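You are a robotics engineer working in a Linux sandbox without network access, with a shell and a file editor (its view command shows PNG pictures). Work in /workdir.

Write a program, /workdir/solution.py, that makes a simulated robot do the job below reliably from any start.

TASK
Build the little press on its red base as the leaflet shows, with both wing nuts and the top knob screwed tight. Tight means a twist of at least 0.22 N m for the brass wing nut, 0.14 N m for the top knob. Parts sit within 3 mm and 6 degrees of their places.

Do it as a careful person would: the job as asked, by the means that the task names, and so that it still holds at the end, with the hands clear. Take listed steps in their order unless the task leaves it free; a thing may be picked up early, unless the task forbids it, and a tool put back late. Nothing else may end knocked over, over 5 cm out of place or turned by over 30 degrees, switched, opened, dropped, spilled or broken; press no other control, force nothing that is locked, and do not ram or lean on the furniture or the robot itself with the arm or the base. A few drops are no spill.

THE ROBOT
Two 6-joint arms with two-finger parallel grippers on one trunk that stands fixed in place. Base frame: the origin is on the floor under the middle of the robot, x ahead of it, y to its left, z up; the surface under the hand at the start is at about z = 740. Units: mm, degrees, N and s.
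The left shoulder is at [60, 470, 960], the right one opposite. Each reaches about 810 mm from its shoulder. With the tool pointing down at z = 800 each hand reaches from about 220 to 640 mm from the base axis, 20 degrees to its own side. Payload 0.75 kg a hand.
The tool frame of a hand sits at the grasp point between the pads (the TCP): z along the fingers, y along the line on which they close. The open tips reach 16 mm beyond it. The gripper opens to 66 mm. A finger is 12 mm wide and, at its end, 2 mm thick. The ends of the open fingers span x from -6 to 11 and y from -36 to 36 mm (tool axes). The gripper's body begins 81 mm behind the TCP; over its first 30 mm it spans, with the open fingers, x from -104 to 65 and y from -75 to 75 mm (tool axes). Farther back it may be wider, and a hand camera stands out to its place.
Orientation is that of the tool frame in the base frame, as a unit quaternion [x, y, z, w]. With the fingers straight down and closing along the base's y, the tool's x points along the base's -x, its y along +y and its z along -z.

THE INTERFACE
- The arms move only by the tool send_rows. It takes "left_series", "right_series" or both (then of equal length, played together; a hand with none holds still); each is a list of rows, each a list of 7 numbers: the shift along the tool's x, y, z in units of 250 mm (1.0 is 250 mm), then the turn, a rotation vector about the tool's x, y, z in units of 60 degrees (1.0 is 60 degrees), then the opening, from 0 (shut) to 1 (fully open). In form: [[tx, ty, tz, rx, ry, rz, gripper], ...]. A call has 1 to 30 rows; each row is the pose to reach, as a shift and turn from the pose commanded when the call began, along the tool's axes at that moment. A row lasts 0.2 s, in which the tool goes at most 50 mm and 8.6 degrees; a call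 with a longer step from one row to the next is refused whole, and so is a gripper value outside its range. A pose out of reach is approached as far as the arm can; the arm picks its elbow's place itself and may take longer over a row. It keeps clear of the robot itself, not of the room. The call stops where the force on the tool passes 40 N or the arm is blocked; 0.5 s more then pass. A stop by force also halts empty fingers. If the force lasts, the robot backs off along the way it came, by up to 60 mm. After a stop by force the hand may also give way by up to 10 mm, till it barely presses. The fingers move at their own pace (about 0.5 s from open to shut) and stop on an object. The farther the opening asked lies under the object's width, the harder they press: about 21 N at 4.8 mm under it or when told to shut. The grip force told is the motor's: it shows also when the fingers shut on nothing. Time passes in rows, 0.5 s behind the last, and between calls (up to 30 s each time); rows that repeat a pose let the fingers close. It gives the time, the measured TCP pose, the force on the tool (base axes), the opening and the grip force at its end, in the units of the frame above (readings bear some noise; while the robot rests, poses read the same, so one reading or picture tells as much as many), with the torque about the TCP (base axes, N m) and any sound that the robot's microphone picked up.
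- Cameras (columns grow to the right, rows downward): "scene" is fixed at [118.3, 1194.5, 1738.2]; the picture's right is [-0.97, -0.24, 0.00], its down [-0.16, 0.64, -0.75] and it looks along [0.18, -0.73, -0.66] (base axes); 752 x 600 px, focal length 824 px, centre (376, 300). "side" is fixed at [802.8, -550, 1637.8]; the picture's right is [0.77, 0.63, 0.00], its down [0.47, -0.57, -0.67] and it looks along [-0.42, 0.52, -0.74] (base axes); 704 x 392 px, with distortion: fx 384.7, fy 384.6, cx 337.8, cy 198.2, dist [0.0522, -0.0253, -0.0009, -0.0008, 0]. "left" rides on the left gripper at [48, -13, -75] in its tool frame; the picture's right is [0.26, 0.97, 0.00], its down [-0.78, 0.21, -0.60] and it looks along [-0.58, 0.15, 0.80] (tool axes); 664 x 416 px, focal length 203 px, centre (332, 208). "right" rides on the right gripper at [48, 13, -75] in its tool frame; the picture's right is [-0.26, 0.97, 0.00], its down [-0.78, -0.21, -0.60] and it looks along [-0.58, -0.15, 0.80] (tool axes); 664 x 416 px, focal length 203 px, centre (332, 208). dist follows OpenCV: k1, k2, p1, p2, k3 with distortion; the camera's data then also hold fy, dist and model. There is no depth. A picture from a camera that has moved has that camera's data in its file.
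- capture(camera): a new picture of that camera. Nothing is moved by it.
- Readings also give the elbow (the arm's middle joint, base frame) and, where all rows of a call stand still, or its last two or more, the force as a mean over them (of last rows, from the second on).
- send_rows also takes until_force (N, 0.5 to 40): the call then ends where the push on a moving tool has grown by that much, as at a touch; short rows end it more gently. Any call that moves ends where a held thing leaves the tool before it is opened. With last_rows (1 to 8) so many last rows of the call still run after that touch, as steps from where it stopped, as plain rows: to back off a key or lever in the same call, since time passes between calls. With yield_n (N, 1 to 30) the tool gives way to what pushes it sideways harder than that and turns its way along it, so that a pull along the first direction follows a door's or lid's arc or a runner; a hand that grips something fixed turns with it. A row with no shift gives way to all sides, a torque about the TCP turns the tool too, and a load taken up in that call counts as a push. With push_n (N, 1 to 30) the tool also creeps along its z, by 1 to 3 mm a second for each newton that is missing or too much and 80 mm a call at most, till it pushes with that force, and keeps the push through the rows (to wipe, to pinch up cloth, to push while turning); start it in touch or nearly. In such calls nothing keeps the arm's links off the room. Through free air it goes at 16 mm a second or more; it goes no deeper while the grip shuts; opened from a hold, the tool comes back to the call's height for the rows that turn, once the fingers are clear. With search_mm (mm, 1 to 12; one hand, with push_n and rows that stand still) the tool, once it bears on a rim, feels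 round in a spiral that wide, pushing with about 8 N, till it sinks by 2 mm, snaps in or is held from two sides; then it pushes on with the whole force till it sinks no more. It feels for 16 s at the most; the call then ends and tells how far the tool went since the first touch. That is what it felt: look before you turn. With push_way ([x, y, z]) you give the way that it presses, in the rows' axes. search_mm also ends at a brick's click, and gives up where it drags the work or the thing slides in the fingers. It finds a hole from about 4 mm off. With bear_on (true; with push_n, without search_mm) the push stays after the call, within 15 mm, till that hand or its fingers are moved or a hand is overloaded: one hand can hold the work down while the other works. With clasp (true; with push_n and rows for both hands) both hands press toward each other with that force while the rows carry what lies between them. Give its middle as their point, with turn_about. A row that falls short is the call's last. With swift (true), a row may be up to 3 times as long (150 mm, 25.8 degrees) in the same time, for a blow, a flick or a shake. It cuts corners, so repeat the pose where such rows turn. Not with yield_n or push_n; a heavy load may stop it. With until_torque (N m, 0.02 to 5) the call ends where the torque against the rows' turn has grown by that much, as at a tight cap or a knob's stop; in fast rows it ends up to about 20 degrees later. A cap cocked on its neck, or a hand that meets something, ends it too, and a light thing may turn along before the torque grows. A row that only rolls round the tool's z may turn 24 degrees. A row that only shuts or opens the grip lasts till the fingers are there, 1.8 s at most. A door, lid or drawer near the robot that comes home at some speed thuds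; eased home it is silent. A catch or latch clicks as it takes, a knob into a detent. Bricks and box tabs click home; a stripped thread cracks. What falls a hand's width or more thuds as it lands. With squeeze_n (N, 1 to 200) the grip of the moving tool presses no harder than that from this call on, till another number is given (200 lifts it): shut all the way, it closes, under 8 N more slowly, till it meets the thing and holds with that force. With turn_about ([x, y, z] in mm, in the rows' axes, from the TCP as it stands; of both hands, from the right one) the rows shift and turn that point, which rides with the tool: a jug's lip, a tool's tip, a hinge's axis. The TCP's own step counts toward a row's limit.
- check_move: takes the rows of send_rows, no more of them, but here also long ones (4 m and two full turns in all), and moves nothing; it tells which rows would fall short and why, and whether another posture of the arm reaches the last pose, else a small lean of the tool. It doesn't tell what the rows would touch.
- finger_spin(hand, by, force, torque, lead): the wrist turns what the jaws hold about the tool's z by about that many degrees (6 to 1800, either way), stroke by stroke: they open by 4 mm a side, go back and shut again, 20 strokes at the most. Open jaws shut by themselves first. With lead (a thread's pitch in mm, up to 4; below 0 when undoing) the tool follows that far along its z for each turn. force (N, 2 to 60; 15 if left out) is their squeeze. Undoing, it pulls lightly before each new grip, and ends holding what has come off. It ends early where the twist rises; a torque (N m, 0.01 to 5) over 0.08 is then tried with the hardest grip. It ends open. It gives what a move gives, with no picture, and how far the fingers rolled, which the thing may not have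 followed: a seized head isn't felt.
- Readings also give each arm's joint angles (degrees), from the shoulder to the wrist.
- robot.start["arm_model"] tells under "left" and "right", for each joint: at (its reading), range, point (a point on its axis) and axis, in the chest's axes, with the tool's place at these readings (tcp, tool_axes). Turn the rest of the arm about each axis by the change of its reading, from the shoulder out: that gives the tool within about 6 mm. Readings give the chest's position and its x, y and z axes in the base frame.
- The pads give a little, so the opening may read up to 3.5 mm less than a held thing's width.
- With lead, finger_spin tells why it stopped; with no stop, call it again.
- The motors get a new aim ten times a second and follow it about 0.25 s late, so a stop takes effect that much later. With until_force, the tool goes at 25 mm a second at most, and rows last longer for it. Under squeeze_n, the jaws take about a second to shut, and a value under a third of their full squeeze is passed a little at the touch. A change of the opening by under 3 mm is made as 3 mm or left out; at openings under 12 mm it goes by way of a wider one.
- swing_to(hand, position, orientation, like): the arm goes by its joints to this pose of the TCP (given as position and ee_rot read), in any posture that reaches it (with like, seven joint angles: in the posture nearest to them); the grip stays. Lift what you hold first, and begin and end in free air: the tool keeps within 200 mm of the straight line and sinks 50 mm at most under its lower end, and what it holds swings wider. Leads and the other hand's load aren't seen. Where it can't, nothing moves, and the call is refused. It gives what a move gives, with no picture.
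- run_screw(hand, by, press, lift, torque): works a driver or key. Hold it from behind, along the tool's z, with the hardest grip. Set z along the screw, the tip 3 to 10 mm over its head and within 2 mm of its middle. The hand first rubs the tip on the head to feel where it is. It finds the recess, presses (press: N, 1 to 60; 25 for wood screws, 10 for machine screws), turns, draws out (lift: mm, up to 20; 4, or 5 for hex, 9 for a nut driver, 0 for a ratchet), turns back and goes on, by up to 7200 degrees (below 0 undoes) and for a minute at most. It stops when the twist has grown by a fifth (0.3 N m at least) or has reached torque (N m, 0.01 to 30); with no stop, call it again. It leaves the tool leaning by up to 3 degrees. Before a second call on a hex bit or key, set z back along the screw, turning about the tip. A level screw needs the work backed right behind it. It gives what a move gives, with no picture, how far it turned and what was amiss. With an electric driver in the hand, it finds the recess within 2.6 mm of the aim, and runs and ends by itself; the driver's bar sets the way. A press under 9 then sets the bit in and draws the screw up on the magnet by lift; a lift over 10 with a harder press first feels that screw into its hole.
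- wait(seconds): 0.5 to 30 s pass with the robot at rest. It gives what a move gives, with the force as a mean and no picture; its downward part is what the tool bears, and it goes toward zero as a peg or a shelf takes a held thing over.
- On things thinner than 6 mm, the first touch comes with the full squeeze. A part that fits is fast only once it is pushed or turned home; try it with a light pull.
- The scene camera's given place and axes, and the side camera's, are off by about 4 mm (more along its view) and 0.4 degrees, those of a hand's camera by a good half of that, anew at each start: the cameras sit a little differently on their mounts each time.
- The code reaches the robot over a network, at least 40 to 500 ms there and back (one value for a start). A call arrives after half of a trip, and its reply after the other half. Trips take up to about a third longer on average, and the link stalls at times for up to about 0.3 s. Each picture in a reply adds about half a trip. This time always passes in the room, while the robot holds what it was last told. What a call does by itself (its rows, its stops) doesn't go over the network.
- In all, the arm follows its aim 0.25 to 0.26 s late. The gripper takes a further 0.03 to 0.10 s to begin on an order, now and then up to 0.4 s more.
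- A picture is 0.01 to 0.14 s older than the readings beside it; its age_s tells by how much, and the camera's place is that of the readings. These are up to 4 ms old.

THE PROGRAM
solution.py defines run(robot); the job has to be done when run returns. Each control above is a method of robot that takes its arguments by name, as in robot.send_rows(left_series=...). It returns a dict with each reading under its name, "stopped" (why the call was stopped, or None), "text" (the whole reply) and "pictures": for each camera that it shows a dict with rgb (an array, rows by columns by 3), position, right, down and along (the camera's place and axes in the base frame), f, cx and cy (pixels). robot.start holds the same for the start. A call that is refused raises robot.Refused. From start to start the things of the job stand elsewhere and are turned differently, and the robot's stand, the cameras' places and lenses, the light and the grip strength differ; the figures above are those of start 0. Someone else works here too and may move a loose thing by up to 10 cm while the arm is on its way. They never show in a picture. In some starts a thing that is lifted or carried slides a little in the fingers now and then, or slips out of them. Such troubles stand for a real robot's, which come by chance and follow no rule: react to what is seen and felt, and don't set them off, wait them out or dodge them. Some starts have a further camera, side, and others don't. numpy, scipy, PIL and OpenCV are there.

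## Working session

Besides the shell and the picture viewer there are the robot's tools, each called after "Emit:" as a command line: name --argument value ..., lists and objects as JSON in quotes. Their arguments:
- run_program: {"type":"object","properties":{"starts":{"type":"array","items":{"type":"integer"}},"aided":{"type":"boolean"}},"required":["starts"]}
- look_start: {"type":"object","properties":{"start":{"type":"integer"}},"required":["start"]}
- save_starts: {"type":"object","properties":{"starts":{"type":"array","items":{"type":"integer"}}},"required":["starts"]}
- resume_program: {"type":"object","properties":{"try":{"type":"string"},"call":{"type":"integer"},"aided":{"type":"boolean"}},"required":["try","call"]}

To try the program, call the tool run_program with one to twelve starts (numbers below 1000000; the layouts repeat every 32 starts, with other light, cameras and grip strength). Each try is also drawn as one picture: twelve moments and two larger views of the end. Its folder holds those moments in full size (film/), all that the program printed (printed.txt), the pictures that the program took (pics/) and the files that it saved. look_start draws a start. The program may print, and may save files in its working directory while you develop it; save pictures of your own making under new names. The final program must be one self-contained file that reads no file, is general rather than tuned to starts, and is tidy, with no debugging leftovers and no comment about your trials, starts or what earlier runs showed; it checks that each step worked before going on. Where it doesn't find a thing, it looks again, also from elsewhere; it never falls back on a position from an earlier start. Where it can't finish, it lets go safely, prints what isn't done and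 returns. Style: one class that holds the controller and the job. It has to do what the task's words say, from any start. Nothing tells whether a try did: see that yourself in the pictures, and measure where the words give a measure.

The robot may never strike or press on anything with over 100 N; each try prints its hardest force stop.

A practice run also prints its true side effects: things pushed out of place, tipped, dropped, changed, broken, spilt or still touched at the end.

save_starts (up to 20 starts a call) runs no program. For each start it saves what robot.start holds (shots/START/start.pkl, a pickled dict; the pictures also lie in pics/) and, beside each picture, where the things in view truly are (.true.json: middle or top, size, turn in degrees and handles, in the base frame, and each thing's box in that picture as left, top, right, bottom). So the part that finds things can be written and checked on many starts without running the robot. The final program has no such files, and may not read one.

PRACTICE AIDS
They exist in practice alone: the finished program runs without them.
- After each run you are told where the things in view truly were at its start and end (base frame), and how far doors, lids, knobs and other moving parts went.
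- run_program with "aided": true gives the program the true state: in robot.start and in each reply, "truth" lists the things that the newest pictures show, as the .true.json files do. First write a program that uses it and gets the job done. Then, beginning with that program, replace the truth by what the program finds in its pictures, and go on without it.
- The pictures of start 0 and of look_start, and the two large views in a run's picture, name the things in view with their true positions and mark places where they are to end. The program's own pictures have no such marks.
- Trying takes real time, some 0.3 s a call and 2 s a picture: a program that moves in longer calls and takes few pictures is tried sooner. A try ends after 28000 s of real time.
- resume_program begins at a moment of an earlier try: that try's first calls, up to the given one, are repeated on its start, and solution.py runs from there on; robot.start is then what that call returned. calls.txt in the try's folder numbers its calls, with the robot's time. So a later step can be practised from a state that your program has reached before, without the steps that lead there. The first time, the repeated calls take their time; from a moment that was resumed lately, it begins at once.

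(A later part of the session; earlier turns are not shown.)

```bash
cd /workdir; cat dev/src/10_head.py dev/src/20_shapes.py
```

```text
"""Builds the little press on its red base.

Each arm is calibrated against the base with its hand camera. Every part is found
by its colours, measured by fitting a model of it to the edges in a picture, carried
(by way of the table where one grip cannot do it) and guided home by sight.
Lengths are in mm and angles in degrees; a pose is a 4 x 4 matrix.
"""
from contextlib import suppress
from functools import cache
from itertools import pairwise
from types import SimpleNamespace

import cv2
import numpy as np
from scipy.optimize import least_squares
from scipy.spatial import ConvexHull, cKDTree
from scipy.spatial.transform import Rotation

X, Y, Z = range(3)
TABLE_Z = 740.0


# ------------------------------------------------------------------ poses

def shift(x=0.0, y=0.0, z=0.0):
    offset = np.stack(np.broadcast_arrays(x, y, z), -1)
    pose = np.tile(np.eye(4), offset.shape[:-1] + (1, 1))
    pose[..., :3, 3] = offset
    return pose


def turn(axis, degrees):
    angle = np.radians(degrees)
    i, j = (axis + 1) % 3, (axis + 2) % 3
    pose = np.tile(np.eye(4), np.shape(angle) + (1, 1))
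    pose[..., i, i] = pose[..., j, j] = np.cos(angle)
    pose[..., j, i] = np.sin(angle)
    pose[..., i, j] = -np.sin(angle)
    return pose


def inverse(pose):
    return np.linalg.inv(pose)


def apply(pose, points):
    return np.asarray(points, float) @ np.swapaxes(pose[..., :3, :3], -1, -2) + (
        pose[:3, 3] if pose.ndim == 2 else pose[..., None, :3, 3])


def from_twist(twist):
    """The pose for a shift and a rotation vector."""
    pose = shift(*twist[:3])
    pose[:3, :3] = Rotation.from_rotvec(twist[3:], degrees=True).as_matrix()
    return pose


def to_twist(pose):
    spin = Rotation.from_matrix(pose[..., :3, :3]).as_rotvec(degrees=True)
    return np.concatenate([pose[..., :3, 3], spin], -1)


def from_axes(position, axes):
    pose = shift(*position)
    pose[:3, :3] = Rotation.from_matrix(np.transpose(axes)).as_matrix()
    return pose


def carry_over(pose):
    """The matrix that takes twists from the frame at pose into the frame it is given in."""
    axes = pose[:3, :3]
    lever = np.radians(np.cross(pose[:3, 3], axes.T).T)
    return np.block([[axes, lever], [np.zeros((3, 3)), axes]])


def spread(*sigmas):
    return np.diag(np.square(np.array(sigmas, float)))


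def yaw_of(pose):
    return np.degrees(np.arctan2(pose[1, 0], pose[0, 0]))


def tilt_of(pose):
    return np.degrees(np.arccos(np.clip(pose[..., 2, 2], -1, 1)))


def wrap(degrees, period=360):
    return (degrees + period / 2) % period - period / 2


# ------------------------------------------------------------------ the arms

DOWN = turn(Y, 180)
UPPER_ARM = shift(60, 0, 300)
FOREARM = shift(z=300)
HAND = shift(z=200)
FULL_GAP = 66.0
FINGERTIP = np.array([3.6, 0.0, 16.0])
JOINT_LOW = np.array([-120, -95, 26, -120, 14, -170])
JOINT_HIGH = np.array([120, 66, 165, 120, 121, 170])


def link_poses(joints):
    """Upper arm, forearm and tool, seen from the shoulder."""
    waist, shoulder, elbow, twist, pitch, roll = np.moveaxis(joints, -1, 0)
    upper = turn(Z, waist) @ turn(Y, shoulder)
    fore = upper @ UPPER_ARM @ turn(Y, elbow)
    return upper, fore, fore @ FOREARM @ turn(Z, twist) @ turn(Y, pitch) @ turn(Z, roll) @ HAND


def forward(joints):
    return link_poses(joints)[2]


def backward(tool):
    """The joint angles for tool poses seen from the shoulder; NaN where out of reach."""
    x, y, z = np.moveaxis((tool @ inverse(HAND))[..., :3, 3], -1, 0)
    upper, fore = np.linalg.norm(UPPER_ARM[:3, 3]), FOREARM[2, 3]
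    span = np.sqrt(x * x + y * y + z * z)
    line = np.degrees(np.arctan2(np.hypot(x, y), z))
    with np.errstate(invalid='ignore'):
        above = np.degrees(np.arccos((upper ** 2 + span ** 2 - fore ** 2) / (2 * upper * span)))
        below = np.degrees(np.arccos((fore ** 2 + span ** 2 - upper ** 2) / (2 * fore * span)))
    waist = np.degrees(np.arctan2(y, x))
    shoulder = line - above - np.degrees(np.arctan2(UPPER_ARM[0, 3], UPPER_ARM[2, 3]))
    wrist = turn(Y, -line - below) @ turn(Z, -waist) @ tool
    twist = np.degrees(np.arctan2(wrist[..., 1, 2], wrist[..., 0, 2]))
    roll = np.degrees(np.arctan2(wrist[..., 2, 1], -wrist[..., 2, 0]))
    return np.stack([waist, shoulder, line + below - shoulder, twist, tilt_of(wrist), roll], -1)


def room_in_joints(joints):
    """Degrees left to the nearest joint limit; below zero where the posture is not to be had."""
    room = np.minimum(joints - JOINT_LOW, JOINT_HIGH - joints).min(-1)
    return np.nan_to_num(room, nan=-99.0)


def joint_play(joints):
    """By how much each motor's aim leads its joint: the middle and half the width of that band."""
    upper, fore, tool = link_poses(joints)
    elbow, wrist = fore[:3, 3], (fore @ FOREARM)[:3, 3]
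    weights = [(0.7 * elbow, 7.8), ((elbow + wrist) / 2, 9.8), (0.6 * wrist + 0.4 * tool[:3, 3], 9.8)]
    pitch_axis = (fore @ turn(Z, joints[3]))[:3, Y]
    hinges = [(0, np.zeros(3), upper[:3, Y]), (1, elbow, upper[:3, Y]),
              (2, wrist, fore[:3, Z]), (2, wrist, pitch_axis)]
    load = np.zeros(6)
    load[1:5] = [sum(np.cross(at - pivot, (0, 0, -weight)) @ axis for at, weight in weights[first:]) / 1000
                 for first, pivot, axis in hinges]
    middle = -np.array([0, 0.12, 0.11, 0.9, 0.3, 0]) * load
    half = np.array([0.13, 0.15, 0.1, 0.13, 0.25, 0.12]) + np.array([0, 0.07, 0.1, 0.3, 0.1, 0]) * np.abs(load)
    return middle, half


# ------------------------------------------------------------------ models of the things

GROUND, RED, SHADE, WOOD, BRASS, BLACK, STEEL, FINGER, HOLE, PAPER = range(10)
PAINTS = np.array([[1, 1, 1], [.85, .28, .33], [.36, .07, .09], [1.05, .74, .55],
                   [.9, .66, .18], [.25, .27, .32], [1, 1, 1.15], [.3, .3, .36], [.3, .3, .35], [1.3, 1.3, 1.45]])
OPPONENT = np.array([[.4, .45, .15], [1.3, -1.3, 0], [.7, .7, -1.4]], np.float32)


def box(x0, x1, y0, y1, z0, z1):
    return np.array([[x, y, z] for x in (x0, x1) for y in (y0, y1) for z in (z0, z1)], float)


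def lathe(profile, sides=24, x=0.0, y=0.0):
    angles = np.arange(sides) * 2 * np.pi / sides
    return np.array([[x + r * np.cos(a), y + r * np.sin(a), z] for r, z in profile for a in angles])


def rod(radius, z0, z1, sides=20, x=0.0, y=0.0):
    return lathe([(radius, z0), (radius, z1)], sides, x, y)


def ring(profile, first, last, count):
    cuts = apply(turn(Z, np.linspace(first, last, count + 1)), [(r, 0, z) for r, z in profile])
    return [np.vstack(pair) for pair in pairwise(cuts)]


def arc(r0, r1, z0, z1, first, last, count):
    return ring([(r0, z0), (r0, z1), (r1, z0), (r1, z1)], first, last, count)


def make_shape(pieces, step=2.0):
    """A body of convex pieces, each (corners, paint) or (corners, top paint, side paint).

    Holds the planes of the faces, for casting rays, and points along the edges, for fitting.
    """
    planes, first, paint, samples = [], [], [], []
    for number, (corners, *paints) in enumerate(pieces):
        hull = ConvexHull(corners)
        alike = (np.abs(hull.equations[:, None] - hull.equations) * [1, 1, 1, .02]).max(2) < 2e-3
        faces, face_of = np.unique(alike.argmax(1), return_inverse=True)
        face_of = face_of + len(planes)
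        first.append(len(planes))
        planes += list(hull.equations[faces])
        paint += [paints[0] if plane[2] > .5 else paints[-1] for plane in hull.equations[faces]]
        for a, neighbours in enumerate(hull.neighbors):
            for opposite, b in enumerate(neighbours):
                if a < b and face_of[a] != face_of[b]:
                    start, end = corners[np.delete(hull.simplices[a], opposite)]
                    length = np.linalg.norm(end - start)
                    count = max(1, round(length / step))
                    samples += [[*(start + (end - start) * (k + .5) / count), *(end - start) / length,
                                 face_of[a], face_of[b], number] for k in range(count)]
    samples, planes = np.array(samples), np.array(planes, np.float32)
    faces = samples[:, 6:8].astype(int)
    return SimpleNamespace(
        pieces=[piece[0] for piece in pieces], corners=np.vstack([piece[0] for piece in pieces]),
        planes=planes, first=np.array(first), paint=np.array(paint),
        owner=np.repeat(np.arange(len(first)), np.diff(first + [len(planes)])),
        points=samples[:, :3], along=samples[:, 3:6], faces=faces, piece=samples[:, 8].astype(int),
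        sharp=(planes[faces[:, 0], :3] * planes[faces[:, 1], :3]).sum(1) < .88)


FLOOR_Z = 14.0
POST_Y = 88.0
STAVE_RADIUS = 50.0


def base_pieces():
    red = arc(69.5, 74.9, FLOOR_Z, 26.2, -172.5, 172.5, 16)
    for slot in range(0, 360, 72):
        red += arc(40.7, 44.7, FLOOR_Z, 19.3, slot - 26.2, slot + 26.2, 6)
        red += arc(55.1, 60.5, FLOOR_Z, 21.5, slot - 26.2, slot + 26.2, 6)
    steel = []
    for side in (-1, 1):
        red += [box(-15.7, 15.7, side * 65, side * 120.2, 0, 10),
                box(-97.5, -68.5, side * 9.2, side * 12.5, FLOOR_Z, 22.2)]
        steel += [rod(7, 10, 123.7, 16, y=side * POST_Y),
                  lathe([(3.3, 123.7), (3.3, 153), (1.8, 155)], 16, y=side * POST_Y)]
    return ([(piece, RED, SHADE) for piece in red] + [(piece, STEEL) for piece in steel]
            + [(rod(72.4, 0, FLOOR_Z, 32), SHADE), (box(-97.5, -68.5, -12.5, 12.5, 10, FLOOR_Z), SHADE)])


def plate_pieces():
    radii = [ring + side for ring in (31, 26, 21, 16, 11) for side in (0.8, -0.8)]
    holes = [(rod(radius, 2, 3.02 + 0.02 * k, 24), STEEL if k % 2 else HOLE) for k, radius in enumerate(radii)]
    return holes + [(rod(40, 0, 3, 40), STEEL), (rod(4, 3, 13, 16), STEEL), (rod(7.7, 13, 27), STEEL)]


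def stave_pieces():
    slat = [(box(46.3, 54.3, -8.8, 8.8, 0, 80), WOOD),
            (box(54.3, 56.3, -10.5, 10.5, 17.3, 24.6), BLACK), (box(54.3, 56.3, -10.5, 10.5, 47, 57.6), BLACK)]
    return [(apply(shift(-STAVE_RADIUS) @ turn(Z, angle), corners), paint)
            for angle in (-22, 0, 22) for corners, paint in slat]


def beam_pieces():
    holes = [(rod(4, 70.5, 71.55, 16, x=x), BLACK) for x in (-POST_Y, POST_Y)]
    return holes + [(rod(43.3, 0, 11.5, 32), WOOD), (box(-105, 105, -16, 16, 50.3, 71.5), WOOD),
                    (rod(14.8, 11.5, 17.6), BLACK), (rod(6.5, 17.6, 92.5, 16), STEEL),
                    (apply(turn(Z, 30), rod(13, 71.5, 75, 6)), BRASS), (rod(9.3, 92.5, 96), STEEL),
                    (box(-4.9, 4.9, -4.9, 4.9, 96, 106), STEEL), (lathe([(3, 106), (3, 113), (1.8, 115)], 12), STEEL)]


def wheel_pieces():
    pieces = ring([(37, 0), (37, 11.8), (42.9, 11.8), (45, 9.8), (45, 2), (42.9, 0)], 0, 360, 24)
    for quarter in turn(Z, np.arange(4) * 90):
        pieces += [apply(quarter, box(5.5, 11.7, -11.7, 11.7, 0, 11.8)),
                   apply(quarter @ shift(z=6) @ turn(Y, 90), rod(3.5, 11.7, 38, 12))]
    return [(piece, RED) for piece in pieces]


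def nut_pieces():
    wing = [(7.3, 1), (16.6, 6.5), (20.3, 11.4), (20.8, 18.2), (17.3, 22.3), (12.6, 21.6), (8, 15.2)]
    return [(rod(8.5, 0, 11.3), BRASS)] + [
        (np.array([[side * x, y, z] for x, z in wing for y in (-1.5, 1.5)]), BRASS) for side in (-1, 1)]


def leaflet_pieces():
    slant = turn(Z, -90) @ turn(X, 60)
    return [(apply(slant, box(-210, 210, low, high, -1, 0)), PAPER) for low, high in pairwise(np.linspace(0, 297, 13))]


def finger_pieces(gap):
    root = [(18.7, y, -34.9) for y in (7.1, 24.6)]
    wedge = ([(x, y, 16.2) for x in (-1.25, 8.5) for y in (0, 1.6)] + root
             + [(-26.1, y, -52.6) for y in (7, 23)] + [(x, y, -57.5) for x in (-22.7, 20.5) for y in (7.2, 24)])
    knuckle = root + [(17.8 + 9.9 * np.cos(a), y, -49.3 + 9.9 * np.sin(a))
                      for a in np.radians(np.arange(-90, 60, 20)) for y in (7.1, 26)]
    pieces = np.array(wedge), np.array(knuckle), box(-18.5, 20.5, 7.7, 23.7, -80, -57)
    return [((piece + (0, gap / 2, 0)) * (1, side, 1), FINGER) for side in (1, -1) for piece in pieces]


SHAPES = {
    'base': make_shape(base_pieces(), 2.5),
    'leaflet': make_shape(leaflet_pieces(), 10),
    'plate': make_shape(plate_pieces(), 1.5),
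    'stave': make_shape(stave_pieces()),
    'hoop': make_shape([(piece, STEEL) for piece in arc(56.5, 59.7, 0, 16, 0, 360, 40)], 3),
    'beam': make_shape(beam_pieces()),
    'nut': make_shape(nut_pieces(), 1.0),
    'wheel': make_shape(wheel_pieces()),
    'knob': make_shape([(rod(13, 11.5, 22, 24), BLACK), (rod(7, 0, 11.5, 16), BRASS)], 1.0),
}
```

```bash
cd /workdir; cat dev/src/30_vision.py dev/src/40_room.py
```

```text
# ------------------------------------------------------------------ measuring in pictures

def given_pose(picture):
    return from_axes(picture['position'], [picture[axis] for axis in ('right', 'down', 'along')])


def make_view(picture, pose):
    """A picture freed of distortion and colour cast, taken by a camera at pose."""
    rgb, focal = picture['rgb'], picture['f']
    centre = np.array([picture['cx'], picture['cy']]) - 0.5
    if picture.get('dist') is not None:
        lens, plain = (np.array([[focal, 0, centre[0]], [0, fy, centre[1]], [0, 0, 1]])
                       for fy in (picture.get('fy', focal), focal))
        rgb = cv2.undistort(rgb, lens, np.array(picture['dist']), None, plain)
    view = SimpleNamespace(rgb=rgb, focal=focal, centre=centre, size=np.array(rgb.shape[1::-1]), pose=pose,
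                           hidden=np.zeros(rgb.shape[:2], np.uint8))
    x, y = np.mgrid[260:640:8, -600:600:8].reshape(2, -1)
    pixels, seen = pixels_of(view, apply(inverse(pose), np.c_[x, y, np.full(x.shape, TABLE_Z)]))
    colours = pick_pixels(rgb, pixels[seen]).astype(float)
    colours = colours[(colours.min(1) > 55) & (colours.min(1) > 0.6 * colours.max(1))]
    white = np.median(colours, 0) if len(colours) > 10 else np.array([150, 148, 132])
    view.white = white
    add_tones(view)
    return view


def add_tones(view):
    """Brightness and two colour contrasts for each pixel, and their slopes in thousandths."""
    view.tones = (view.rgb / view.white).astype(np.float32) @ OPPONENT.T
    smooth = cv2.GaussianBlur(view.tones, (0, 0), 1.0)
    view.slopes = [cv2.Sobel(smooth, -1, 1 - k, k, scale=125).astype(np.int16) for k in (0, 1)]


def project(view, points):
    return points[..., :2] / np.maximum(points[..., 2:], 1) * view.focal + view.centre


def pick_pixels(image, pixels):
    column, row = np.moveaxis(np.clip(pixels.round(), 0, np.array(image.shape[1::-1]) - 1).astype(int), -1, 0)
    return image[row, column]


def pixels_of(view, points):
    """Where points of the camera's frame lie in the picture, and which of them do so clear of the fingers."""
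    pixels = project(view, points)
    inside = (points[..., 2] > 15) & ((pixels >= 2) & (pixels < view.size - 3)).all(-1)
    return pixels, inside & (pick_pixels(view.hidden, pixels) == 0)


def hide_fingers(view, mount, gap):
    for corners, _ in finger_pieces(gap):
        outline = project(view, apply(inverse(mount), corners)).round().astype(np.int32)
        cv2.fillConvexPoly(view.hidden, cv2.convexHull(outline), 1)
    view.hidden = cv2.dilate(view.hidden, np.ones((5, 5), np.uint8))


def cast_rays(shape, eye, rays):
    """How far each ray runs till it meets the shape, and the face that it meets."""
    height = (shape.planes[:, :3] @ eye + shape.planes[:, 3]).astype(np.float32)[:, None]
    depth, face = np.full(len(rays), np.inf), np.zeros(len(rays), int)
    for start in range(0, len(rays), 500):
        some = slice(start, start + 500)
        slope = shape.planes[:, :3] @ rays[some].T.astype(np.float32)
        slope[slope == 0] = 1e-9
        crossing = -height / slope
        entering = np.where(slope < 0, crossing, -np.inf)
        enter = np.maximum.reduceat(entering, shape.first)
        leave = np.minimum.reduceat(np.where(slope > 0, crossing, np.inf), shape.first)
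        enter[(enter > leave) | (enter < 0)] = np.inf
        depth[some] = enter.min(0)
        face[some] = np.where(shape.owner[:, None] == enter.argmin(0), entering, -np.inf).argmax(0)
    return depth, face


def trace(view, bodies, pixels):
    """What the pixels would show of bodies, a list of (shape, pose seen from the camera)."""
    count = len(pixels)
    rays = np.c_[(pixels - view.centre) / view.focal, np.ones(count)]
    hit = SimpleNamespace(depth=np.full(count, 1e6), paint=np.full(count, GROUND), normal=np.zeros((count, 3)),
                          body=np.full(count, -1), piece=np.full(count, -1))
    for number, (shape, pose) in enumerate(bodies):
        corners = project(view, apply(pose, shape.corners))
        near = np.flatnonzero(((pixels >= corners.min(0)) & (pixels <= corners.max(0))).all(1))
        depth, face = cast_rays(shape, inverse(pose)[:3, 3], rays[near] @ pose[:3, :3])
        front = depth < hit.depth[near]
        near, face = near[front], face[front]
        hit.depth[near], hit.paint[near], hit.body[near] = depth[front], shape.paint[face], number
        hit.normal[near], hit.piece[near] = shape.planes[face, :3] @ pose[:3, :3].T, shape.owner[face]
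    return hit


def expected_edges(view, shape, pose, others, most=1200):
    """The edge points of a shape that should show, with their directions and changes of colour."""
    facing = (shape.planes[:, :3] @ inverse(pose)[:3, 3] + shape.planes[:, 3] > 0)[shape.faces].sum(1)
    index = np.flatnonzero((facing == 1) | ((facing == 2) & shape.sharp))
    index = index[pixels_of(view, apply(pose, shape.points[index]))[1]]
    index = index[np.linspace(0, len(index) - 1, min(most, len(index))).astype(int)]
    points = apply(pose, shape.points[index])
    pixels, depth = project(view, points), points[:, 2]
    along = project(view, points + 0.1 * shape.along[index] @ pose[:3, :3].T) - pixels
    length = np.linalg.norm(along, axis=1) + 1e-12
    across = along[:, ::-1] * (1, -1) / length[:, None]
    hit = trace(view, [(shape, pose), *others], np.vstack([pixels - across / 2, pixels + across / 2]))
    far, paint, body, piece = (np.reshape(a, (2, -1)) for a in (hit.depth, hit.paint, hit.body, hit.piece))
    normal = hit.normal.reshape(2, -1, 3)
    slack, stretch = 1 + 2.5 * depth / view.focal, length * 10 * depth / view.focal
    keep = ((body == 0) & (piece == shape.piece[index])).any(0) & (far.min(0) > depth - slack) & (stretch > 0.3)
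    keep &= (paint[0] != paint[1]) | ((normal[0] * normal[1]).sum(1) < 0.85) | (np.ptp(far, axis=0) > slack + 2)
    keep &= (paint != SHADE).any(0)
    change = (PAINTS[paint[1]] - PAINTS[paint[0]]) @ OPPONENT.T
    change[(paint == STEEL).any(0) & (paint != HOLE).all(0)] = 0
    change /= np.linalg.norm(change, axis=1)[:, None] + 1e-9
    weight = np.where(paint[0] != paint[1], 1, 0.4) * np.minimum(1, stretch)
    return SimpleNamespace(points=points[keep], pixels=pixels[keep], across=across[keep],
                           change=change[keep], weight=weight[keep])


def edge_strength(edges, slopes):
    """How well colour slopes (per edge point, in the last but one axis) match what is expected."""
    return np.where(edges.change.any(1), (slopes * edges.change).sum(-1), np.linalg.norm(slopes, axis=-1))


def find_edges(view, edges, reach):
    """How far across each expected edge the real one lies, in pixels, and how plain it is."""
    steps = np.arange(-reach - 1, reach + 1.01, 0.5)
    line = edges.pixels + edges.across * steps[:, None, None]
    beside = edges.across[:, ::-1] * (-1, 1)
    tones = sum(cv2.remap(view.tones, (line + k * beside).astype(np.float32), None, cv2.INTER_CUBIC,
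                          borderMode=cv2.BORDER_REPLICATE) for k in (-1, 0, 1)) / 3
    strength = edge_strength(edges, tones[2:] - tones[:-2])
    before, here, after, steps = strength[:-2], strength[1:-1], strength[2:], steps[2:-2]
    peak = (here >= after) & (here > before) & (here > 0.015) & (pick_pixels(view.hidden, line[2:-2]) == 0)
    merit = peak * np.sqrt(np.abs(here)) * np.exp(-0.5 * (steps[:, None] / (0.7 * reach)) ** 2)
    best = merit.argmax(0), np.arange(merit.shape[1])
    before, here, after = before[best], here[best], after[best]
    fine = 0.25 * np.clip((before - after) / np.minimum(before - 2 * here + after, -1e-9), -1, 1)
    return steps[best[0]] + fine, peak[best] * here ** 2 / (here ** 2 + 0.06 ** 2)


def edge_slopes(view, edges, pose):
    """By how many pixels each edge moves across itself per twist of the shape in its own frame."""
    points, depth = edges.points, edges.points[:, 2:]
    pull = np.c_[edges.across, -(edges.across * points[:, :2]).sum(1, keepdims=True) / depth] * view.focal / depth
    return np.c_[pull @ pose[:3, :3], np.radians(np.cross(points - pose[:3, 3], pull)) @ pose[:3, :3]]


def seen_from(view, bodies):
    from_base = inverse(view.pose)
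    return [(shape, from_base @ pose) for shape, pose in bodies]


def slide_merits(view, edges, slides):
    """How well the edges lie on the picture's after each of the slides, which are along the base's axes."""
    pixels = project(view, edges.points + (slides @ view.pose[:3, :3])[:, None]).astype(np.float32)
    slopes = sum(cv2.remap(image, pixels, None, cv2.INTER_NEAREST) * across.astype(np.float32)[:, None]
                 for image, across in zip(view.slopes, edges.across.T / 1000))
    return np.tanh(edge_strength(edges, slopes) / 0.08) * (pick_pixels(view.hidden, pixels) == 0) @ edges.weight


def level_slides(reach, step):
    steps = np.linspace(-reach, reach, 2 * round(reach / step) + 1)
    return np.stack(np.meshgrid(steps, steps, 0), -1).reshape(-1, 3)


def search_shape(views, shape, guesses, slides, others=(), most=160):
    """The guesses, each moved by the slide that suits the pictures best, the likeliest first."""
    others, found = [seen_from(view, others) for view in views], []
    for guess in guesses:
        merits, weight = np.zeros(len(slides)), 5.0
        for view, bodies in zip(views, others):
            edges = expected_edges(view, shape, inverse(view.pose) @ guess, bodies, most)
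            if len(edges.weight):
                merits += slide_merits(view, edges, slides)
                weight += edges.weight.sum()
        found.append((merits.max() / weight, shift(*slides[merits.argmax()]) @ guess))
    return [pose for _, pose in sorted(found, key=lambda entry: -entry[0])]


def fit_shape(view, shape, guess, doubt, others=(), reaches=(5, 3, 2, 2)):
    """Fits a shape to a picture, from a guess with covariance doubt (for twists in the shape's frame)."""
    fit = SimpleNamespace(pose=guess, quality=0.0, weight=0.0, knowledge=np.zeros((6, 6)))
    others = seen_from(view, others)
    guess = pose = inverse(view.pose) @ guess
    prior = inverse(doubt)
    for reach in reaches:
        edges = expected_edges(view, shape, pose, others)
        if len(edges.weight) < 8:
            return fit
        offsets, plainness = find_edges(view, edges, reach)
        slopes, home, step = edge_slopes(view, edges, pose), to_twist(inverse(pose) @ guess), np.zeros(6)
        for _ in range(6):
            weight = edges.weight * plainness / (1 + ((offsets - slopes @ step) / (0.3 * reach)) ** 2) ** 2
            knowledge = slopes.T @ (slopes * weight[:, None])
            step = np.linalg.solve(knowledge + prior, slopes.T @ (weight * offsets) + prior @ home)
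        pose = pose @ from_twist(step)
    agreement = plainness * np.exp(-0.5 * ((offsets - slopes @ step) / 0.7) ** 2)
    fit.pose, fit.knowledge, fit.weight = view.pose @ pose, knowledge, edges.weight.sum()
    fit.quality = agreement @ edges.weight / fit.weight
    return fit


def fit_mount(picture, mount, gap):
    """Where the hand camera truly sits on the tool, from the look of the fingers."""
    view = make_view(picture, given_pose(picture))
    view.pose = mount
    fingers = make_shape(finger_pieces(gap), 1.5)
    edges = expected_edges(view, fingers, inverse(mount), (), 500)
    edges.weight = edges.weight * edges.change.any(1)
    slides = np.mgrid[-6:6.1:0.6, -6:6.1:0.6, -10:10.1:1].reshape(3, -1).T @ mount[:3, :3].T
    merits = np.concatenate([slide_merits(view, edges, some) for some in np.array_split(slides, 10)])
    lever = carry_over(mount)
    fit = fit_shape(view, fingers, shift(*slides[merits.argmax()]), lever @ spread(2, 2, 2, .2, .2, .2) @ lever.T,
                    reaches=(6, 4, 3, 2, 2))
    return inverse(fit.pose) @ mount


# ------------------------------------------------------------------ room to move

MAP_CORNER, MAP_CELL, MAP_SIZE = np.array([100, -900]), 2.0, np.array([450, 900])
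MARGINS = np.array([0, 2, 4, 6, 8, 10, 12, 14, 16, 19, 22, 26, 32])
THICK = 10
ROBOT_STAND = [box(0, 175, -680, 680, 0, 835), rod(95, 0, 1000, x=60, y=470), rod(95, 0, 1000, x=60, y=-470)]


def height_map(bodies):
    """For each of the margins, the height above which a point keeps that far from all bodies."""
    heights = np.full(MAP_SIZE, TABLE_Z - 7, np.float32)
    pieces = ROBOT_STAND + [apply(pose, piece) for shape, pose in bodies for piece in shape.pieces]
    for corners in sorted(pieces, key=lambda corners: corners[:, 2].max()):
        cells = ((corners[:, :2] - MAP_CORNER) / MAP_CELL)[:, ::-1]
        cv2.fillConvexPoly(heights, cv2.convexHull((cells * 16).round().astype(np.int32)),
                           float(corners[:, 2].max()), shift=4)
    heights, layers = heights.round().astype(np.int16), []
    for margin in MARGINS:
        size = 2 * int(margin / MAP_CELL) + 1
        layers.append(cv2.dilate(heights, cv2.getStructuringElement(cv2.MORPH_ELLIPSE, (size, size))) + int(margin))
    return np.stack(layers, -1)


def clearance(layers, points):
    """How far each cloud of points (the last but one axis) keeps from the bodies; -2 if it meets one."""
    cells = np.clip(((points[..., :2] - MAP_CORNER) / MAP_CELL + 0.5).astype(int), 0, MAP_SIZE - 1)
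    heights = layers.reshape(-1, len(MARGINS)).take(cells[..., 0] * MAP_SIZE[1] + cells[..., 1], 0)
    clear = (points[..., 2:].astype(np.int16) >= heights).all(-2).sum(-1)
    return np.r_[-2, MARGINS][clear]


def thinned(points, step):
    return points[np.unique((points / step).round(), axis=0, return_index=True)[1]]


def thick_points(*bounds):
    """Points whose balls of radius THICK cover the surface of a box."""
    bounds = np.reshape(bounds, (3, 2)) + (THICK, -THICK)
    axes = [np.linspace(low, high, int(np.ceil((high - low) / (1.5 * THICK))) + 1) for low, high in bounds]
    points = np.stack(np.meshgrid(*axes), -1).reshape(-1, 3)
    return points[(points[:, :, None] == bounds).any((1, 2))]


ONE_FINGER = make_shape(finger_pieces(0)[:2], 5).points
ONE_FINGER = np.vstack([thinned(ONE_FINGER, 6), box(-1.25, 8.5, 0, 1.6, 16, 16)[::2]])
HAND_BODY = np.vstack([thick_points(-48, 23, -79, 79, -105, -72), thick_points(13, 69, -30, 30, -99, -64),
                       thick_points(-114, -38, -26, 26, -138, -88), thick_points(-40, 36, -36, 36, -235, -110)])
FOREARM_BODY = thick_points(22, 42, -42, 42, 50, 340)


def finger_points(gap):
    finger = ONE_FINGER + np.multiply.outer(gap / 2, [[0, 1, 0]])
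    return np.concatenate([finger, finger * (1, -1, 1)], -2)


def arm_clearance(arm, joints, points, layers):
    """The clearance of forearm, hand and the points that ride with the tool, for each posture."""
    _, fore, tool = link_poses(joints + arm.offsets)
    tool = arm.stand @ tool
    body = np.concatenate([apply(tool, HAND_BODY), apply(arm.stand @ fore, FOREARM_BODY)], -2)
    return np.minimum(clearance(layers, apply(tool, points)), clearance(layers, body) - THICK)


def tool_pose(arm, joints=None):
    return arm.stand @ forward((arm.joints if joints is None else joints) + arm.offsets)


def joints_for(arm, tool):
    return backward(inverse(arm.stand) @ tool) - arm.offsets


def straight(arm, start, goal):
    """The postures along a straight line between two tool poses."""
    way, spin = goal[:3, 3] - start[:3, 3], to_twist(inverse(start) @ goal)[3:]
    count = int(max(np.linalg.norm(way) / 25, np.linalg.norm(spin) / 7)) + 1
    poses = [shift(*way * k) @ start @ from_twist(np.r_[0, 0, 0, spin * k]) for k in np.arange(1, count + 1) / count]
    path = joints_for(arm, np.array(poses))
    if room_in_joints(path).min() < -14:
        raise RuntimeError('out of reach')
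    return path


def find_path(arm, goal, points, layers):
    """Postures that lead from where the arm is to the goal posture through free air, or None."""
    def near(joints):
        tool = tool_pose(arm, joints)
        inward = (arm.shoulder[:3, 3] - tool[:3, 3]) * (1, 1, 0)
        inward /= np.linalg.norm(inward)
        tools = [shift(*inward * back + (0, 0, up)) @ tool for up in (25, 60, 110, 170) for back in (0, 50, 130)]
        drawn_in = [(joints[0], *posture, joints[5]) for posture in ((-20, 105, 0, 90), (-5, 85, 0, 65))]
        postures = np.vstack([joints_for(arm, np.array(tools)), drawn_in])
        return [joints, *postures[room_in_joints(postures) > -7]]

    def length(a, b):
        return np.linalg.norm((a - b) * (9, 9, 7, 4, 4, 1.5))

    @cache
    def cost(a, b):
        span = length(nodes[a], nodes[b])
        postures = np.linspace(nodes[a], nodes[b], int(span / 12) + 2)[1:]
        clear = arm_clearance(arm, postures, points, layers)
        tools = tool_pose(arm, postures)
        aside = np.min([np.linalg.norm(tools[:, :2, 3] - end[:2, 3], axis=1) for end in ends], 0)
        low = np.maximum(TABLE_Z + 100 - apply(tools, points)[..., 2].min(1), 0) * (aside > 60)
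        awkward = np.square(22 - clear) / 8 + low / 15 + 1e3 * (clear < 0)
        if arm.held:
            awkward += np.square(np.maximum(min(map(tilt_of, ends)) - tilt_of(tools), 0) / 12)
            awkward += np.maximum(tools[:, 2, 3] - TABLE_Z - 220, 0) / 60
        return span + 60 * (span > 0) + span * awkward.mean()

    ends = tool_pose(arm), tool_pose(arm, goal)
    nodes = near(arm.joints)
    middle = len(nodes)
    nodes += near(goal)
    routes = [(0, a, b, middle) for a in range(middle) for b in range(middle, len(nodes))]
    best, least = None, np.inf
    for span, route in sorted((sum(length(nodes[a], nodes[b]) for a, b in pairwise(route)), route) for route in routes):
        if span >= least:
            break
        total = 0
        for a, b in pairwise(route):
            total += cost(a, b) if total < least else 0
        if total < least:
            best, least = route, total
    return [nodes[b] for a, b in pairwise(best) if a != b] if least < 4e4 else None
```

```bash
cd /workdir; cat dev/src/50_plan.py dev/src/55_find.py
```

```text
# ------------------------------------------------------------------ grasps and plans

PAD = np.array([3.6, 0.0, 11.0])
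RELAY_COST = 5.0
FIRST_TURN = 60
BEAM_SEAT = shift(z=74) @ turn(Z, 90)


def around(angles, x=0.0, z=0.0):
    """Places at radius x and height z whose y lies along the radius."""
    return turn(Z, np.array(angles, float)) @ shift(x, 0, z) @ turn(Z, -90)


def grasp_family(places, width, most_lean, cost=0.0, final=True):
    """Tool poses that close along the y of the places. Only final ones can bring a part into the press."""
    leans = np.unique(np.linspace(-most_lean, most_lean, 2 * round(most_lean / 10.5) + 1))
    return [(place @ turn(Z, half) @ turn(Y, lean) @ DOWN @ shift(*-PAD), width, cost, final)
            for place in places for half in (0, 180) for lean in leans]


def resting(shape, tilt):
    """The pose of a shape, tilted so, that lies on the table with its middle over the origin."""
    corners = apply(tilt, shape.corners)
    return shift(*-(corners.min(0) + corners.max(0))[:2] / 2, -corners[:, 2].min()) @ tilt


def make_kind(name, seats, grasps, period, entry, spare, look_alike=0, drop=0.0, foot=(0, 0, 0), pitch=0.0,
              axis=X, rests=(0,), rolls=(0,), puts=((0, 0),)):
    """What there is to know about one kind of part.

    seats: its places on the base; drop: how high over them it is let go; entry: how much higher
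    its point foot first meets them; period and look_alike: the turns after which it fits and looks
    the same again; spare: how much wider than the part the fingers open; pitch: that of its thread;
    rests: the tilts about axis in which it may lie, and rolls: how it may then roll;
    puts: the tilts in which it may be set down, each with the one in which it then comes to rest.
    """
    shape = SHAPES[name]
    points = thinned(shape.points, 7)
    nearness = cKDTree(points)
    grasps = [grasp for grasp in grasps if nearness.query(apply(grasp[0], HAND_BODY))[0].min() > THICK + 8]
    poses, widths, costs, final = (np.array(column) for column in zip(*grasps))
    lies = []
    for tilt in rests:
        for roll in rolls if tilt == 90 else (0,):
            rest = resting(shape, turn(axis, tilt) @ turn(Z, roll))
            span = 360 if tilt % 180 else look_alike
            count = max(1, round(np.radians(span) * np.hypot(*apply(rest, points)[:, :2].T).max() / 7.5))
            lies.append(turn(Z, (np.arange(count) - count // 2) * span / count) @ rest)
    return SimpleNamespace(
        name=name, shape=shape, points=points, radius=np.hypot(*points[:, :2].T).max(), seats=seats,
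        middle=(points.min(0) + points.max(0)) / 2, turns=turn(Z, np.arange(0, 360, period)), round=period <= 20,
        entry=entry, spare=spare, drop=drop, foot=foot, pitch=pitch, lies=lies,
        rests=[resting(shape, turn(axis, tilt)) for tilt in rests],
        stands=np.array([[resting(shape, turn(axis, tilt)) for tilt in put] for put in puts]),
        grasps=poses, widths=widths, costs=costs, final=final)


HALF_ROUND = range(0, 180, 30)
KINDS = {kind.name: kind for kind in (
    make_kind('plate', [shift(z=FLOOR_Z)], grasp_family(around(HALF_ROUND, z=18), 15.4, 52),
              period=15, entry=6, spare=24),
    make_kind('stave', list(turn(Z, np.arange(5) * 72) @ shift(STAVE_RADIUS, 0, FLOOR_Z)),
              grasp_family(shift(-STAVE_RADIUS) @ around([0], 50.3, 70), 8, 70)
              + grasp_family(shift(-STAVE_RADIUS) @ around([-22, 22], 50.3, 70), 8, 70, 0.7)
              + grasp_family([shift(-3.5, 0, 70)], 57, 126, 4),
              period=360, entry=7.5, spare=20, look_alike=360,
              axis=Y, rests=(0, 90, -90), puts=((0, 0), (90, 90), (-90, -90))),
    make_kind('hoop', [shift(z=72)], grasp_family(around(range(0, 360, 20), 58.1, 10), 3.2, 42),
              period=20, entry=5, spare=20, drop=19),
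    make_kind('beam', [BEAM_SEAT],
              grasp_family(around([90], z=59), 32, 63) + grasp_family(around(HALF_ROUND, z=82), 13, 63, 2, False),
              period=180, entry=31, spare=24, look_alike=180, foot=(0, 0, 50)),
    make_kind('nut', [shift(0, side * POST_Y, 145.5) for side in (-1, 1)],
              grasp_family(around([0], z=14.5), 41.5, 168)
              + grasp_family([shift(z=5.6) @ turn(X, -90) @ shift(z=2)], 11.3, 32, 3, False),
              period=15, entry=2, spare=16, look_alike=180, drop=7.5, pitch=1.25,
              rests=(0, 90, 119), rolls=(0, -14, 14), puts=((0, 0), (18, 0), (35, 0), (90, 90), (119, 119))),
    make_kind('wheel', [BEAM_SEAT @ shift(z=96)],
              grasp_family(around([a + b for a in (22, 45, 68) for b in range(0, 360, 90)], 41, 7), 8, 50),
              period=90, entry=13.5, spare=18, look_alike=90),
    make_kind('knob', [BEAM_SEAT @ shift(z=108)],
              grasp_family(around(HALF_ROUND[1:], z=18), 26, 52) + grasp_family(around([0], z=18), 26, 179),
              period=15, entry=2, spare=20, drop=6, pitch=1.0,
              rests=(0, 62, 90, 180), puts=((0, 0), (18, 0), (62, 62), (90, 90))))}


def nearest_rest(kind, pose):
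    return max(kind.rests, key=lambda rest: rest[2, :3] @ pose[2, :3])


def spot_of(kind, pose):
    """The place on the table at which a part's nearest way to rest comes nearest to pose."""
    rest = nearest_rest(kind, pose)
    spot = pose @ inverse(rest)
    yaw = turn(Z, np.degrees(np.arctan2(spot[1, 0] - spot[0, 1], spot[0, 0] + spot[1, 1])))
    return shift(*(apply(pose, kind.middle) - apply(yaw @ rest, kind.middle))[:2], TABLE_Z) @ yaw


def levelled(part):
    """A part's pose without the slant that it cannot have, or need not be gripped with, on the table."""
    kind, pose = part.kind, part.pose
    level = spot_of(kind, pose) @ nearest_rest(kind, pose)
    rise = apply(pose, kind.middle)[2] - apply(level, kind.middle)[2]
    return shift(z=rise) @ level if rise < 5 and level[2, :3] @ pose[2, :3] > 0.92 else pose


def station_costs(arm, tools, gaps, lift, layers, leeway):
    """How awkward each tool pose is, with the way up from it; infinite where it is not to be had."""
    lean = 180 - tilt_of(tools)
    costs, gaps = np.full(lean.shape, np.inf), np.broadcast_to(gaps, lean.shape)
    steep = lean < 75
    tools, gaps = tools[steep], gaps[steep]
    joints = joints_for(arm, tools)
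    room = np.minimum(room_in_joints(joints), room_in_joints(joints_for(arm, shift(z=lift) @ tools)))
    awkward = np.square(np.maximum(10 - room, 0) / 7) + np.square(lean[steep] / 30) + np.square(joints[:, 5] / 170)
    awkward[room < -5] = np.inf
    open_ones = np.flatnonzero(room >= -5)
    for first in range(0, len(open_ones), 300):
        some = open_ones[first:first + 300]
        clear = arm_clearance(arm, joints[some], finger_points(gaps[some]), layers)
        awkward[some] += np.where(clear < 0, np.inf, 12 * np.square(np.maximum(1 - clear / leeway, 0)))
    costs[steep] = awkward
    return costs


def grasp_costs(arms, kind, poses, spare, lift, layers, leeway=8):
    """The cost of each grasp on a part at each of the poses: poses by arms by grasps."""
    gaps = np.minimum(kind.widths + spare, FULL_GAP)
    return np.array([[station_costs(arm, pose @ kind.grasps, gaps, lift, layers, leeway) for arm in arms]
                     for pose in poses]).reshape(len(poses), len(arms), len(gaps))


def goal_costs(arms, kind, seat, layers):
    """The poses in which a part may be let go over a seat, and the cost of each grasp there."""
    goals = shift(z=kind.drop) @ seat @ kind.turns
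    costs = np.where(kind.final, grasp_costs(arms, kind, goals, 10, kind.entry + 25, layers, 3.5), np.inf)
    if kind.pitch:
        steps = FIRST_TURN * len(goals) // 360
        costs = np.max([np.roll(costs, step, 0) for step in range(steps + 1)], 0)
        for number, arm in enumerate(arms):
            roll = joints_for(arm, goals[:, None] @ kind.grasps)[..., 5]
            costs[:, number][roll > JOINT_HIGH[5] - FIRST_TURN] = np.inf
    return goals, costs


def free_spots(kind, layers, count=12):
    """Poses on the table, spread out, at which a part may be set down."""
    taken = (layers[..., 0] > TABLE_Z).astype(np.uint8)
    free = cv2.distanceTransform(1 - taken, cv2.DIST_L2, 3) * MAP_CELL - kind.radius
    spots = np.mgrid[290:580:10, -420:421:10].reshape(2, -1).T
    spots = spots[spots[:, 0] > 280 + min(kind.radius, 45)]
    free = free[tuple(((spots - MAP_CORNER) / MAP_CELL).astype(int).T)]
    merit = np.where(free > 14, np.minimum(free, 45) - np.abs(spots[:, 1]) / 12 - spots[:, 0] / 20, -np.inf)
    chosen = []
    while len(chosen) < count and np.isfinite(merit.max()):
        chosen.append(spots[merit.argmax()])
        merit[np.linalg.norm(spots - chosen[-1], axis=1) < 85] = -np.inf
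    yaws = np.arange(0, 360, 30 if len(kind.grasps) < 150 else 72)
    return np.array([shift(*spot, TABLE_Z) @ turn(Z, yaw) for spot in chosen for yaw in yaws]).reshape(-1, 4, 4)


def relay_costs(arms, kind, at_goals, layers, upright_only):
    """The poses in which a part may be set down, those it then rests in, and the cost of going on by them."""
    spots = free_spots(kind, layers)
    ways = kind.stands[:1] if upright_only else kind.stands
    puts, stands = (np.concatenate([spots @ way for way in ways[:, k]]) for k in (0, 1))
    at_puts = grasp_costs(arms, kind, puts, kind.spare, 15, layers)
    at_stands = at_puts[cKDTree(puts.reshape(-1, 16)).query(stands.reshape(-1, 16))[1]] + kind.costs
    finish = np.where((tilt_of(stands) < 10)[:, None, None], at_goals.min(0), np.inf)
    via = np.full(at_puts.shape, np.inf)
    for _ in range(3):
        rest = (at_stands + np.minimum(finish, via.min(0, initial=np.inf))).min((1, 2), keepdims=True)
        via = at_puts + rest + RELAY_COST
    return puts, stands, via


def plan_leg(arms, part, at_start, targets, rests, onward):
    """The best of the moves that take a part to one of the targets, from which the onward costs are given."""
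    total = at_start + onward
    target, arm, grasp = np.unravel_index(total.argmin(), total.shape)
    return SimpleNamespace(part=part, cost=total.min(), arm=arms[arm], grasp=part.kind.grasps[grasp], seat=None,
                           width=part.kind.widths[grasp], target=targets[target], rest=rests[target])


# ------------------------------------------------------------------ finding things

def find_base(views):
    """The base's place: the middle of the reddest disc of its size on the table, refined by its edges."""
    x, y = np.mgrid[250:700:3, -400:400:3]
    score = np.zeros(x.shape, np.float32)
    disc = np.hypot(*np.mgrid[-93:94:3, -93:94:3])
    kernel = (disc < 72) / (disc < 72).sum() - 0.5 * (disc > 80) / (disc > 80).sum()
    for view in views:
        pixels, seen = pixels_of(view, apply(inverse(view.pose), np.stack([x, y, np.full(x.shape, TABLE_Z + 18)], -1)))
        c = np.log(pick_pixels(view.rgb, pixels) / view.white + 0.05)
        red = np.clip((c[..., 0] - c[..., 1] - 0.35 - np.maximum(c[..., 1] - c[..., 2], 0)) / 0.25, 0, 1) * seen
        score += cv2.filter2D(red.astype(np.float32), -1, kernel)
    best = np.unravel_index(score.argmax(), score.shape)
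    fits = [fit_base(view, shift(x[best], y[best], TABLE_Z), spread(10, 10, .1, .1, .1, .1), 30) for view in views]
    fit = max(fits, key=lambda fit: fit.quality * (fit.weight > 150))
    return shift(*fit.pose[:2, 3], TABLE_Z) if fit.quality > 0.3 else None


def fit_base(view, guess, doubt, reach, others=(), reaches=(5, 3, 2, 2)):
    slides = level_slides(reach, max(1.5, reach / 18))
    guess = search_shape([view], SHAPES['base'], [guess], slides, others, 400)[0]
    return fit_shape(view, SHAPES['base'], guess, doubt, others, reaches)


def find_leaflet(views, base):
    """The pose of the leaflet, which stands behind the base, or None."""
    shape, guesses = SHAPES['leaflet'], base @ shift(280) @ turn(Z, np.arange(-24, 25, 2))
    fits = [fit_shape(view, shape, search_shape([view], shape, guesses, level_slides(140, 4))[0],
                      spread(10, 10, 3, .3, 1, 2)) for view in views]
    best = max(fits, key=lambda fit: fit.quality * (fit.weight > 70))
    return best.pose if best.quality > 0.5 else None


def fit_part(view, kind, guess, doubt, others):
    """Fits a part to a picture, doubt being given along the base's axes."""
    level = np.kron(np.eye(2), guess[:3, :3].T)
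    doubt = level @ doubt @ level.T + spread(0, 0, 0, 0, 0, 5 * kind.round)
    fit = fit_shape(view, kind.shape, guess, doubt, others)
    fit.sound = fit.quality > 0.3 and fit.weight > 12
    return fit


def fit_resting(views, kind, spot, reach, others, rests=None):
    """Fits a part that lies near a spot on the table, in whichever way. Returns its fit in each view."""
    guesses = np.concatenate([spot @ lies for lies in kind.lies[:rests]])
    guesses = search_shape(views, kind.shape, guesses, level_slides(reach, 1.5), others, 100)[:3]
    tries = [[fit_part(view, kind, guess, spread(4, 4, 1, *[.7 + tilt_of(guess) / 30] * 2, 8), others)
              for view in views] for guess in guesses]
    return max(tries, key=lambda fits: sum(fit.quality * fit.sound for fit in fits))


def nearest_views(views, kind, spot, others, count=3):
    """The views that show most of a part at a spot."""
    shown = [expected_edges(view, kind.shape, inverse(view.pose) @ spot @ kind.rests[0], seen_from(view, others)).weight.sum()
             * view.focal / (inverse(view.pose) @ spot)[2, 3] for view in views]
    return [views[number] for number in np.argsort(shown)[::-1][:count] if shown[number] > 0]


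def identify(views, kind, place, others):
    """The pose of a part of this kind near a place on the table, and how well it fits the pictures."""
    spot = shift(*place, TABLE_Z)
    views = nearest_views(views, kind, spot, others)
    if not views:
        return spot, 0.0
    fits = fit_resting(views, kind, spot, 12, others)
    return max(fits, key=lambda fit: fit.quality * fit.sound).pose, np.mean([fit.quality * fit.sound for fit in fits])
```

```bash
cd /workdir; cat dev/src/60_control.py
```

```text
# ------------------------------------------------------------------ the controller and the job

PARKED = np.array([28.0, -28, 113, 0, 95, 0])
SURVEY = np.array([[-30.0, 15, 80, 0, 100, 0], [-45, 15, 80, 0, 40, -150], [-15, 0, 110, 0, 40, -150],
                   [15, 0, 95, 0, 55, -150]])
ELSEWHERE = np.array([[0, 0, 0, 0, 0, 0], [8, 0, 0, 0, 8, 55], [-6, -12, 16, 0, 5, 110]])
TIGHT = {'nut': 0.36, 'knob': 0.24}
MOST_SETBACKS = 24
MOST_MOVES = 70


class PressBuilder:
    """Drives the two arms through the job. A step that does not work raises RuntimeError."""

    def __init__(self, robot):
        self.robot = robot
        self.arms = [self.make_arm(side, robot.start) for side in ('left', 'right')]
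        self.base = self.leaflet = None
        self.parts = []
        self.shunned = {name: np.zeros((2, len(kind.grasps))) for name, kind in KINDS.items()}

    # -------------------------------------------------------------- arms and their calibration

    @staticmethod
    def read_pose(reply, side):
        pose = shift(*reply[side + '_position'])
        pose[:3, :3] = Rotation.from_quat(reply[side + '_ee_rot']).as_matrix()
        return pose

    def make_arm(self, side, start):
        shoulder = shift(*np.add(start['chest position'], start['arm_model'][side]['point'][1]))
        tool, picture, gap = self.read_pose(start, side), start['pictures'][side], start[side + '_finger_gap']
        given_mount = inverse(tool) @ given_pose(picture)
        mount = fit_mount(picture, given_mount, gap)
        joints, sign = backward(inverse(shoulder) @ tool), np.sign(shoulder[1, 3])
        return SimpleNamespace(
            side=side, mirror=np.array([sign, 1, 1, sign, 1, sign]), shoulder=shoulder, given_mount=given_mount,
            seen_mount=mount, stand=shoulder, offsets=np.zeros(6), mount=mount, errors=np.zeros(15), sightings=[],
            joints=joints, aim=joints + joint_play(joints)[0], gap=gap, opening=1.0, reply=start,
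            held=None, grip=None, plan=None, parked=False, free_force=3.5)

    def calibrate(self, arm):
        """Fits the joints' zeros, the arm's stand and the camera's turn to all sightings of the base."""
        joints, seen, weights = (np.array(column) for column in zip(*arm.sightings))
        usual = np.array([1.5, 1.5, 1.5, 3, 2, 2, 7, 7, 5, .5, .5, .1, .2, .2, .2])

        def misfit(errors):
            arm.offsets, arm.stand = errors[:6], arm.shoulder @ from_twist(errors[6:12])
            arm.mount = shift(*FINGERTIP) @ from_twist(np.r_[0, 0, 0, errors[12:]]) @ shift(*-FINGERTIP) @ arm.seen_mount
            gaps = to_twist(inverse(self.base) @ tool_pose(arm, joints) @ arm.mount @ seen)
            gaps = np.einsum('nij,nj->ni', weights, gaps)
            return np.r_[(gaps / (1 + np.square(gaps).sum(1, keepdims=True) / 200) ** 0.25).ravel(), errors / usual]

        arm.errors = least_squares(misfit, arm.errors, x_scale=usual, max_nfev=20).x
        misfit(arm.errors)

    def sight_base(self, arm, view):
        """Measures the base in a hand's picture and refines that arm's calibration with it."""
        known = len(arm.sightings) >= 3
        fit = fit_base(view, self.base, spread(20, 20, 20, 5, 5, 5), 8 if known else 50,
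                       reaches=(4, 3, 2, 2) if known else (10, 7, 5, 3, 2, 2))
        if fit.quality > 0.4 and fit.weight > 200:
            seen = inverse(view.pose) @ fit.pose
            lever = carry_over(inverse(seen))
            doubt = inverse(fit.knowledge + 1e-3 * np.eye(6)) + lever @ spread(.4, .4, .4, .1, .1, .1) @ lever.T
            arm.sightings.append((arm.joints, seen, inverse(np.linalg.cholesky(doubt))))
            self.calibrate(arm)
        return fit

    def calibrate_on_base(self, arm, count=5):
        """Looks at the base from postures as unlike each other as can be."""
        tools = np.array([self.base @ shift(z=40) @ turn(Z, yaw) @ turn(Y, lean) @ DOWN @ shift(-15, 0, -away)
                          for yaw in range(0, 360, 30) for lean in (-40, -25, -10, 10, 25, 40) for away in (190, 240)])
        costs = station_costs(arm, tools, FULL_GAP, 0, height_map(self.bodies()), 22)
        usable = (costs < 4) & (tools[:, 2, 3] > TABLE_Z + 215)
        tools, costs = tools[usable], costs[usable]
        joints = joints_for(arm, tools)
        apart = np.full(len(tools), 90.0)
        for _ in range(min(count + 5, len(tools))):
            best = (apart - 12 * costs).argmax()
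            apart = np.minimum(apart, np.linalg.norm((joints - joints[best]) * (1, 1, 1, 1, 1, .5), axis=1))
            self.travel(arm, tools[best])
            self.sight_base(arm, self.look(arm))
            if len(arm.sightings) >= count:
                return
        if len(arm.sightings) < 3:
            raise RuntimeError('the base cannot be made out')

    # -------------------------------------------------------------- moving

    def send(self, arm, aims, hold=0, **options):
        """Plays the motors' aims as rows. Returns why the arm stopped short, or None."""
        poses, last = [], arm.aim
        for aim in aims:
            most_turn = 22 if np.allclose(aim[:5], last[:5]) else 8.3
            for count in range(1 + int(abs(aim - last).max() / 90), 200):
                steps = forward(np.linspace(last, aim, count + 1))
                strides = to_twist(inverse(steps[:-1]) @ steps[1:])
                if (np.linalg.norm(strides[:, :3], axis=1).max() < (28 if arm.held else 45)
                        and np.linalg.norm(strides[:, 3:], axis=1).max() < most_turn):
                    break
            poses += list(steps[1:])
            last = aim
        poses += poses[-1:] * hold
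        for first in range(0, len(poses), 30):
            some = np.array(poses[first:first + 30])
            twists = to_twist(inverse(forward(arm.aim)) @ some) / np.repeat([250, 60], 3)
            rows = [[*map(float, twist), float(arm.opening)] for twist in twists]
            arm.reply = self.robot.send_rows(**{arm.side + '_series': rows}, **options)
            arm.gap = arm.reply[arm.side + '_finger_gap']
            arm.joints = backward(inverse(arm.shoulder) @ self.read_pose(arm.reply, arm.side))
            arm.aim = arm.joints.copy() if arm.reply['stopped'] else backward(some[-1])
            if arm.held and arm.gap < arm.plan.width / 2:
                self.forget(arm.held)
                arm.held = None
                raise RuntimeError('it slipped out of the fingers')
            if arm.reply['stopped']:
                return arm.reply['stopped']
        arm.aim = last
        return None

    def drive(self, arm, path, free=True, ease=False, **options):
        """Takes the joints along a path, leading each by the play that its friction leaves.

        A free arm's miss at the end tells where its motors truly aim. With ease they end
        in the middle of their play, so that the tool pushes on nothing.
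        """
        middle, half = joint_play(arm.joints)
        side = np.clip((arm.aim - arm.joints - middle) / half, -1, 1)
        aims, last = [], arm.joints
        for joints in path:
            side = np.clip(side + 4 * (joints - last), -1, 1)
            middle, half = joint_play(joints)
            aims.append(joints + middle + side * half * (not ease))
            last = joints
        if self.send(arm, aims, **options):
            raise RuntimeError('the arm was stopped on its way')
        if free and not ease:
            arm.aim = arm.aim + 0.4 * (arm.joints - last)

    @staticmethod
    def set_opening(arm, gap):
        """Has the fingers go to this gap with the next move."""
        arm.opening = float(np.clip(gap / FULL_GAP, 0, 1))

    def set_gap(self, arm, gap, **options):
        self.set_opening(arm, gap)
        self.send(arm, [arm.aim], **options)
```

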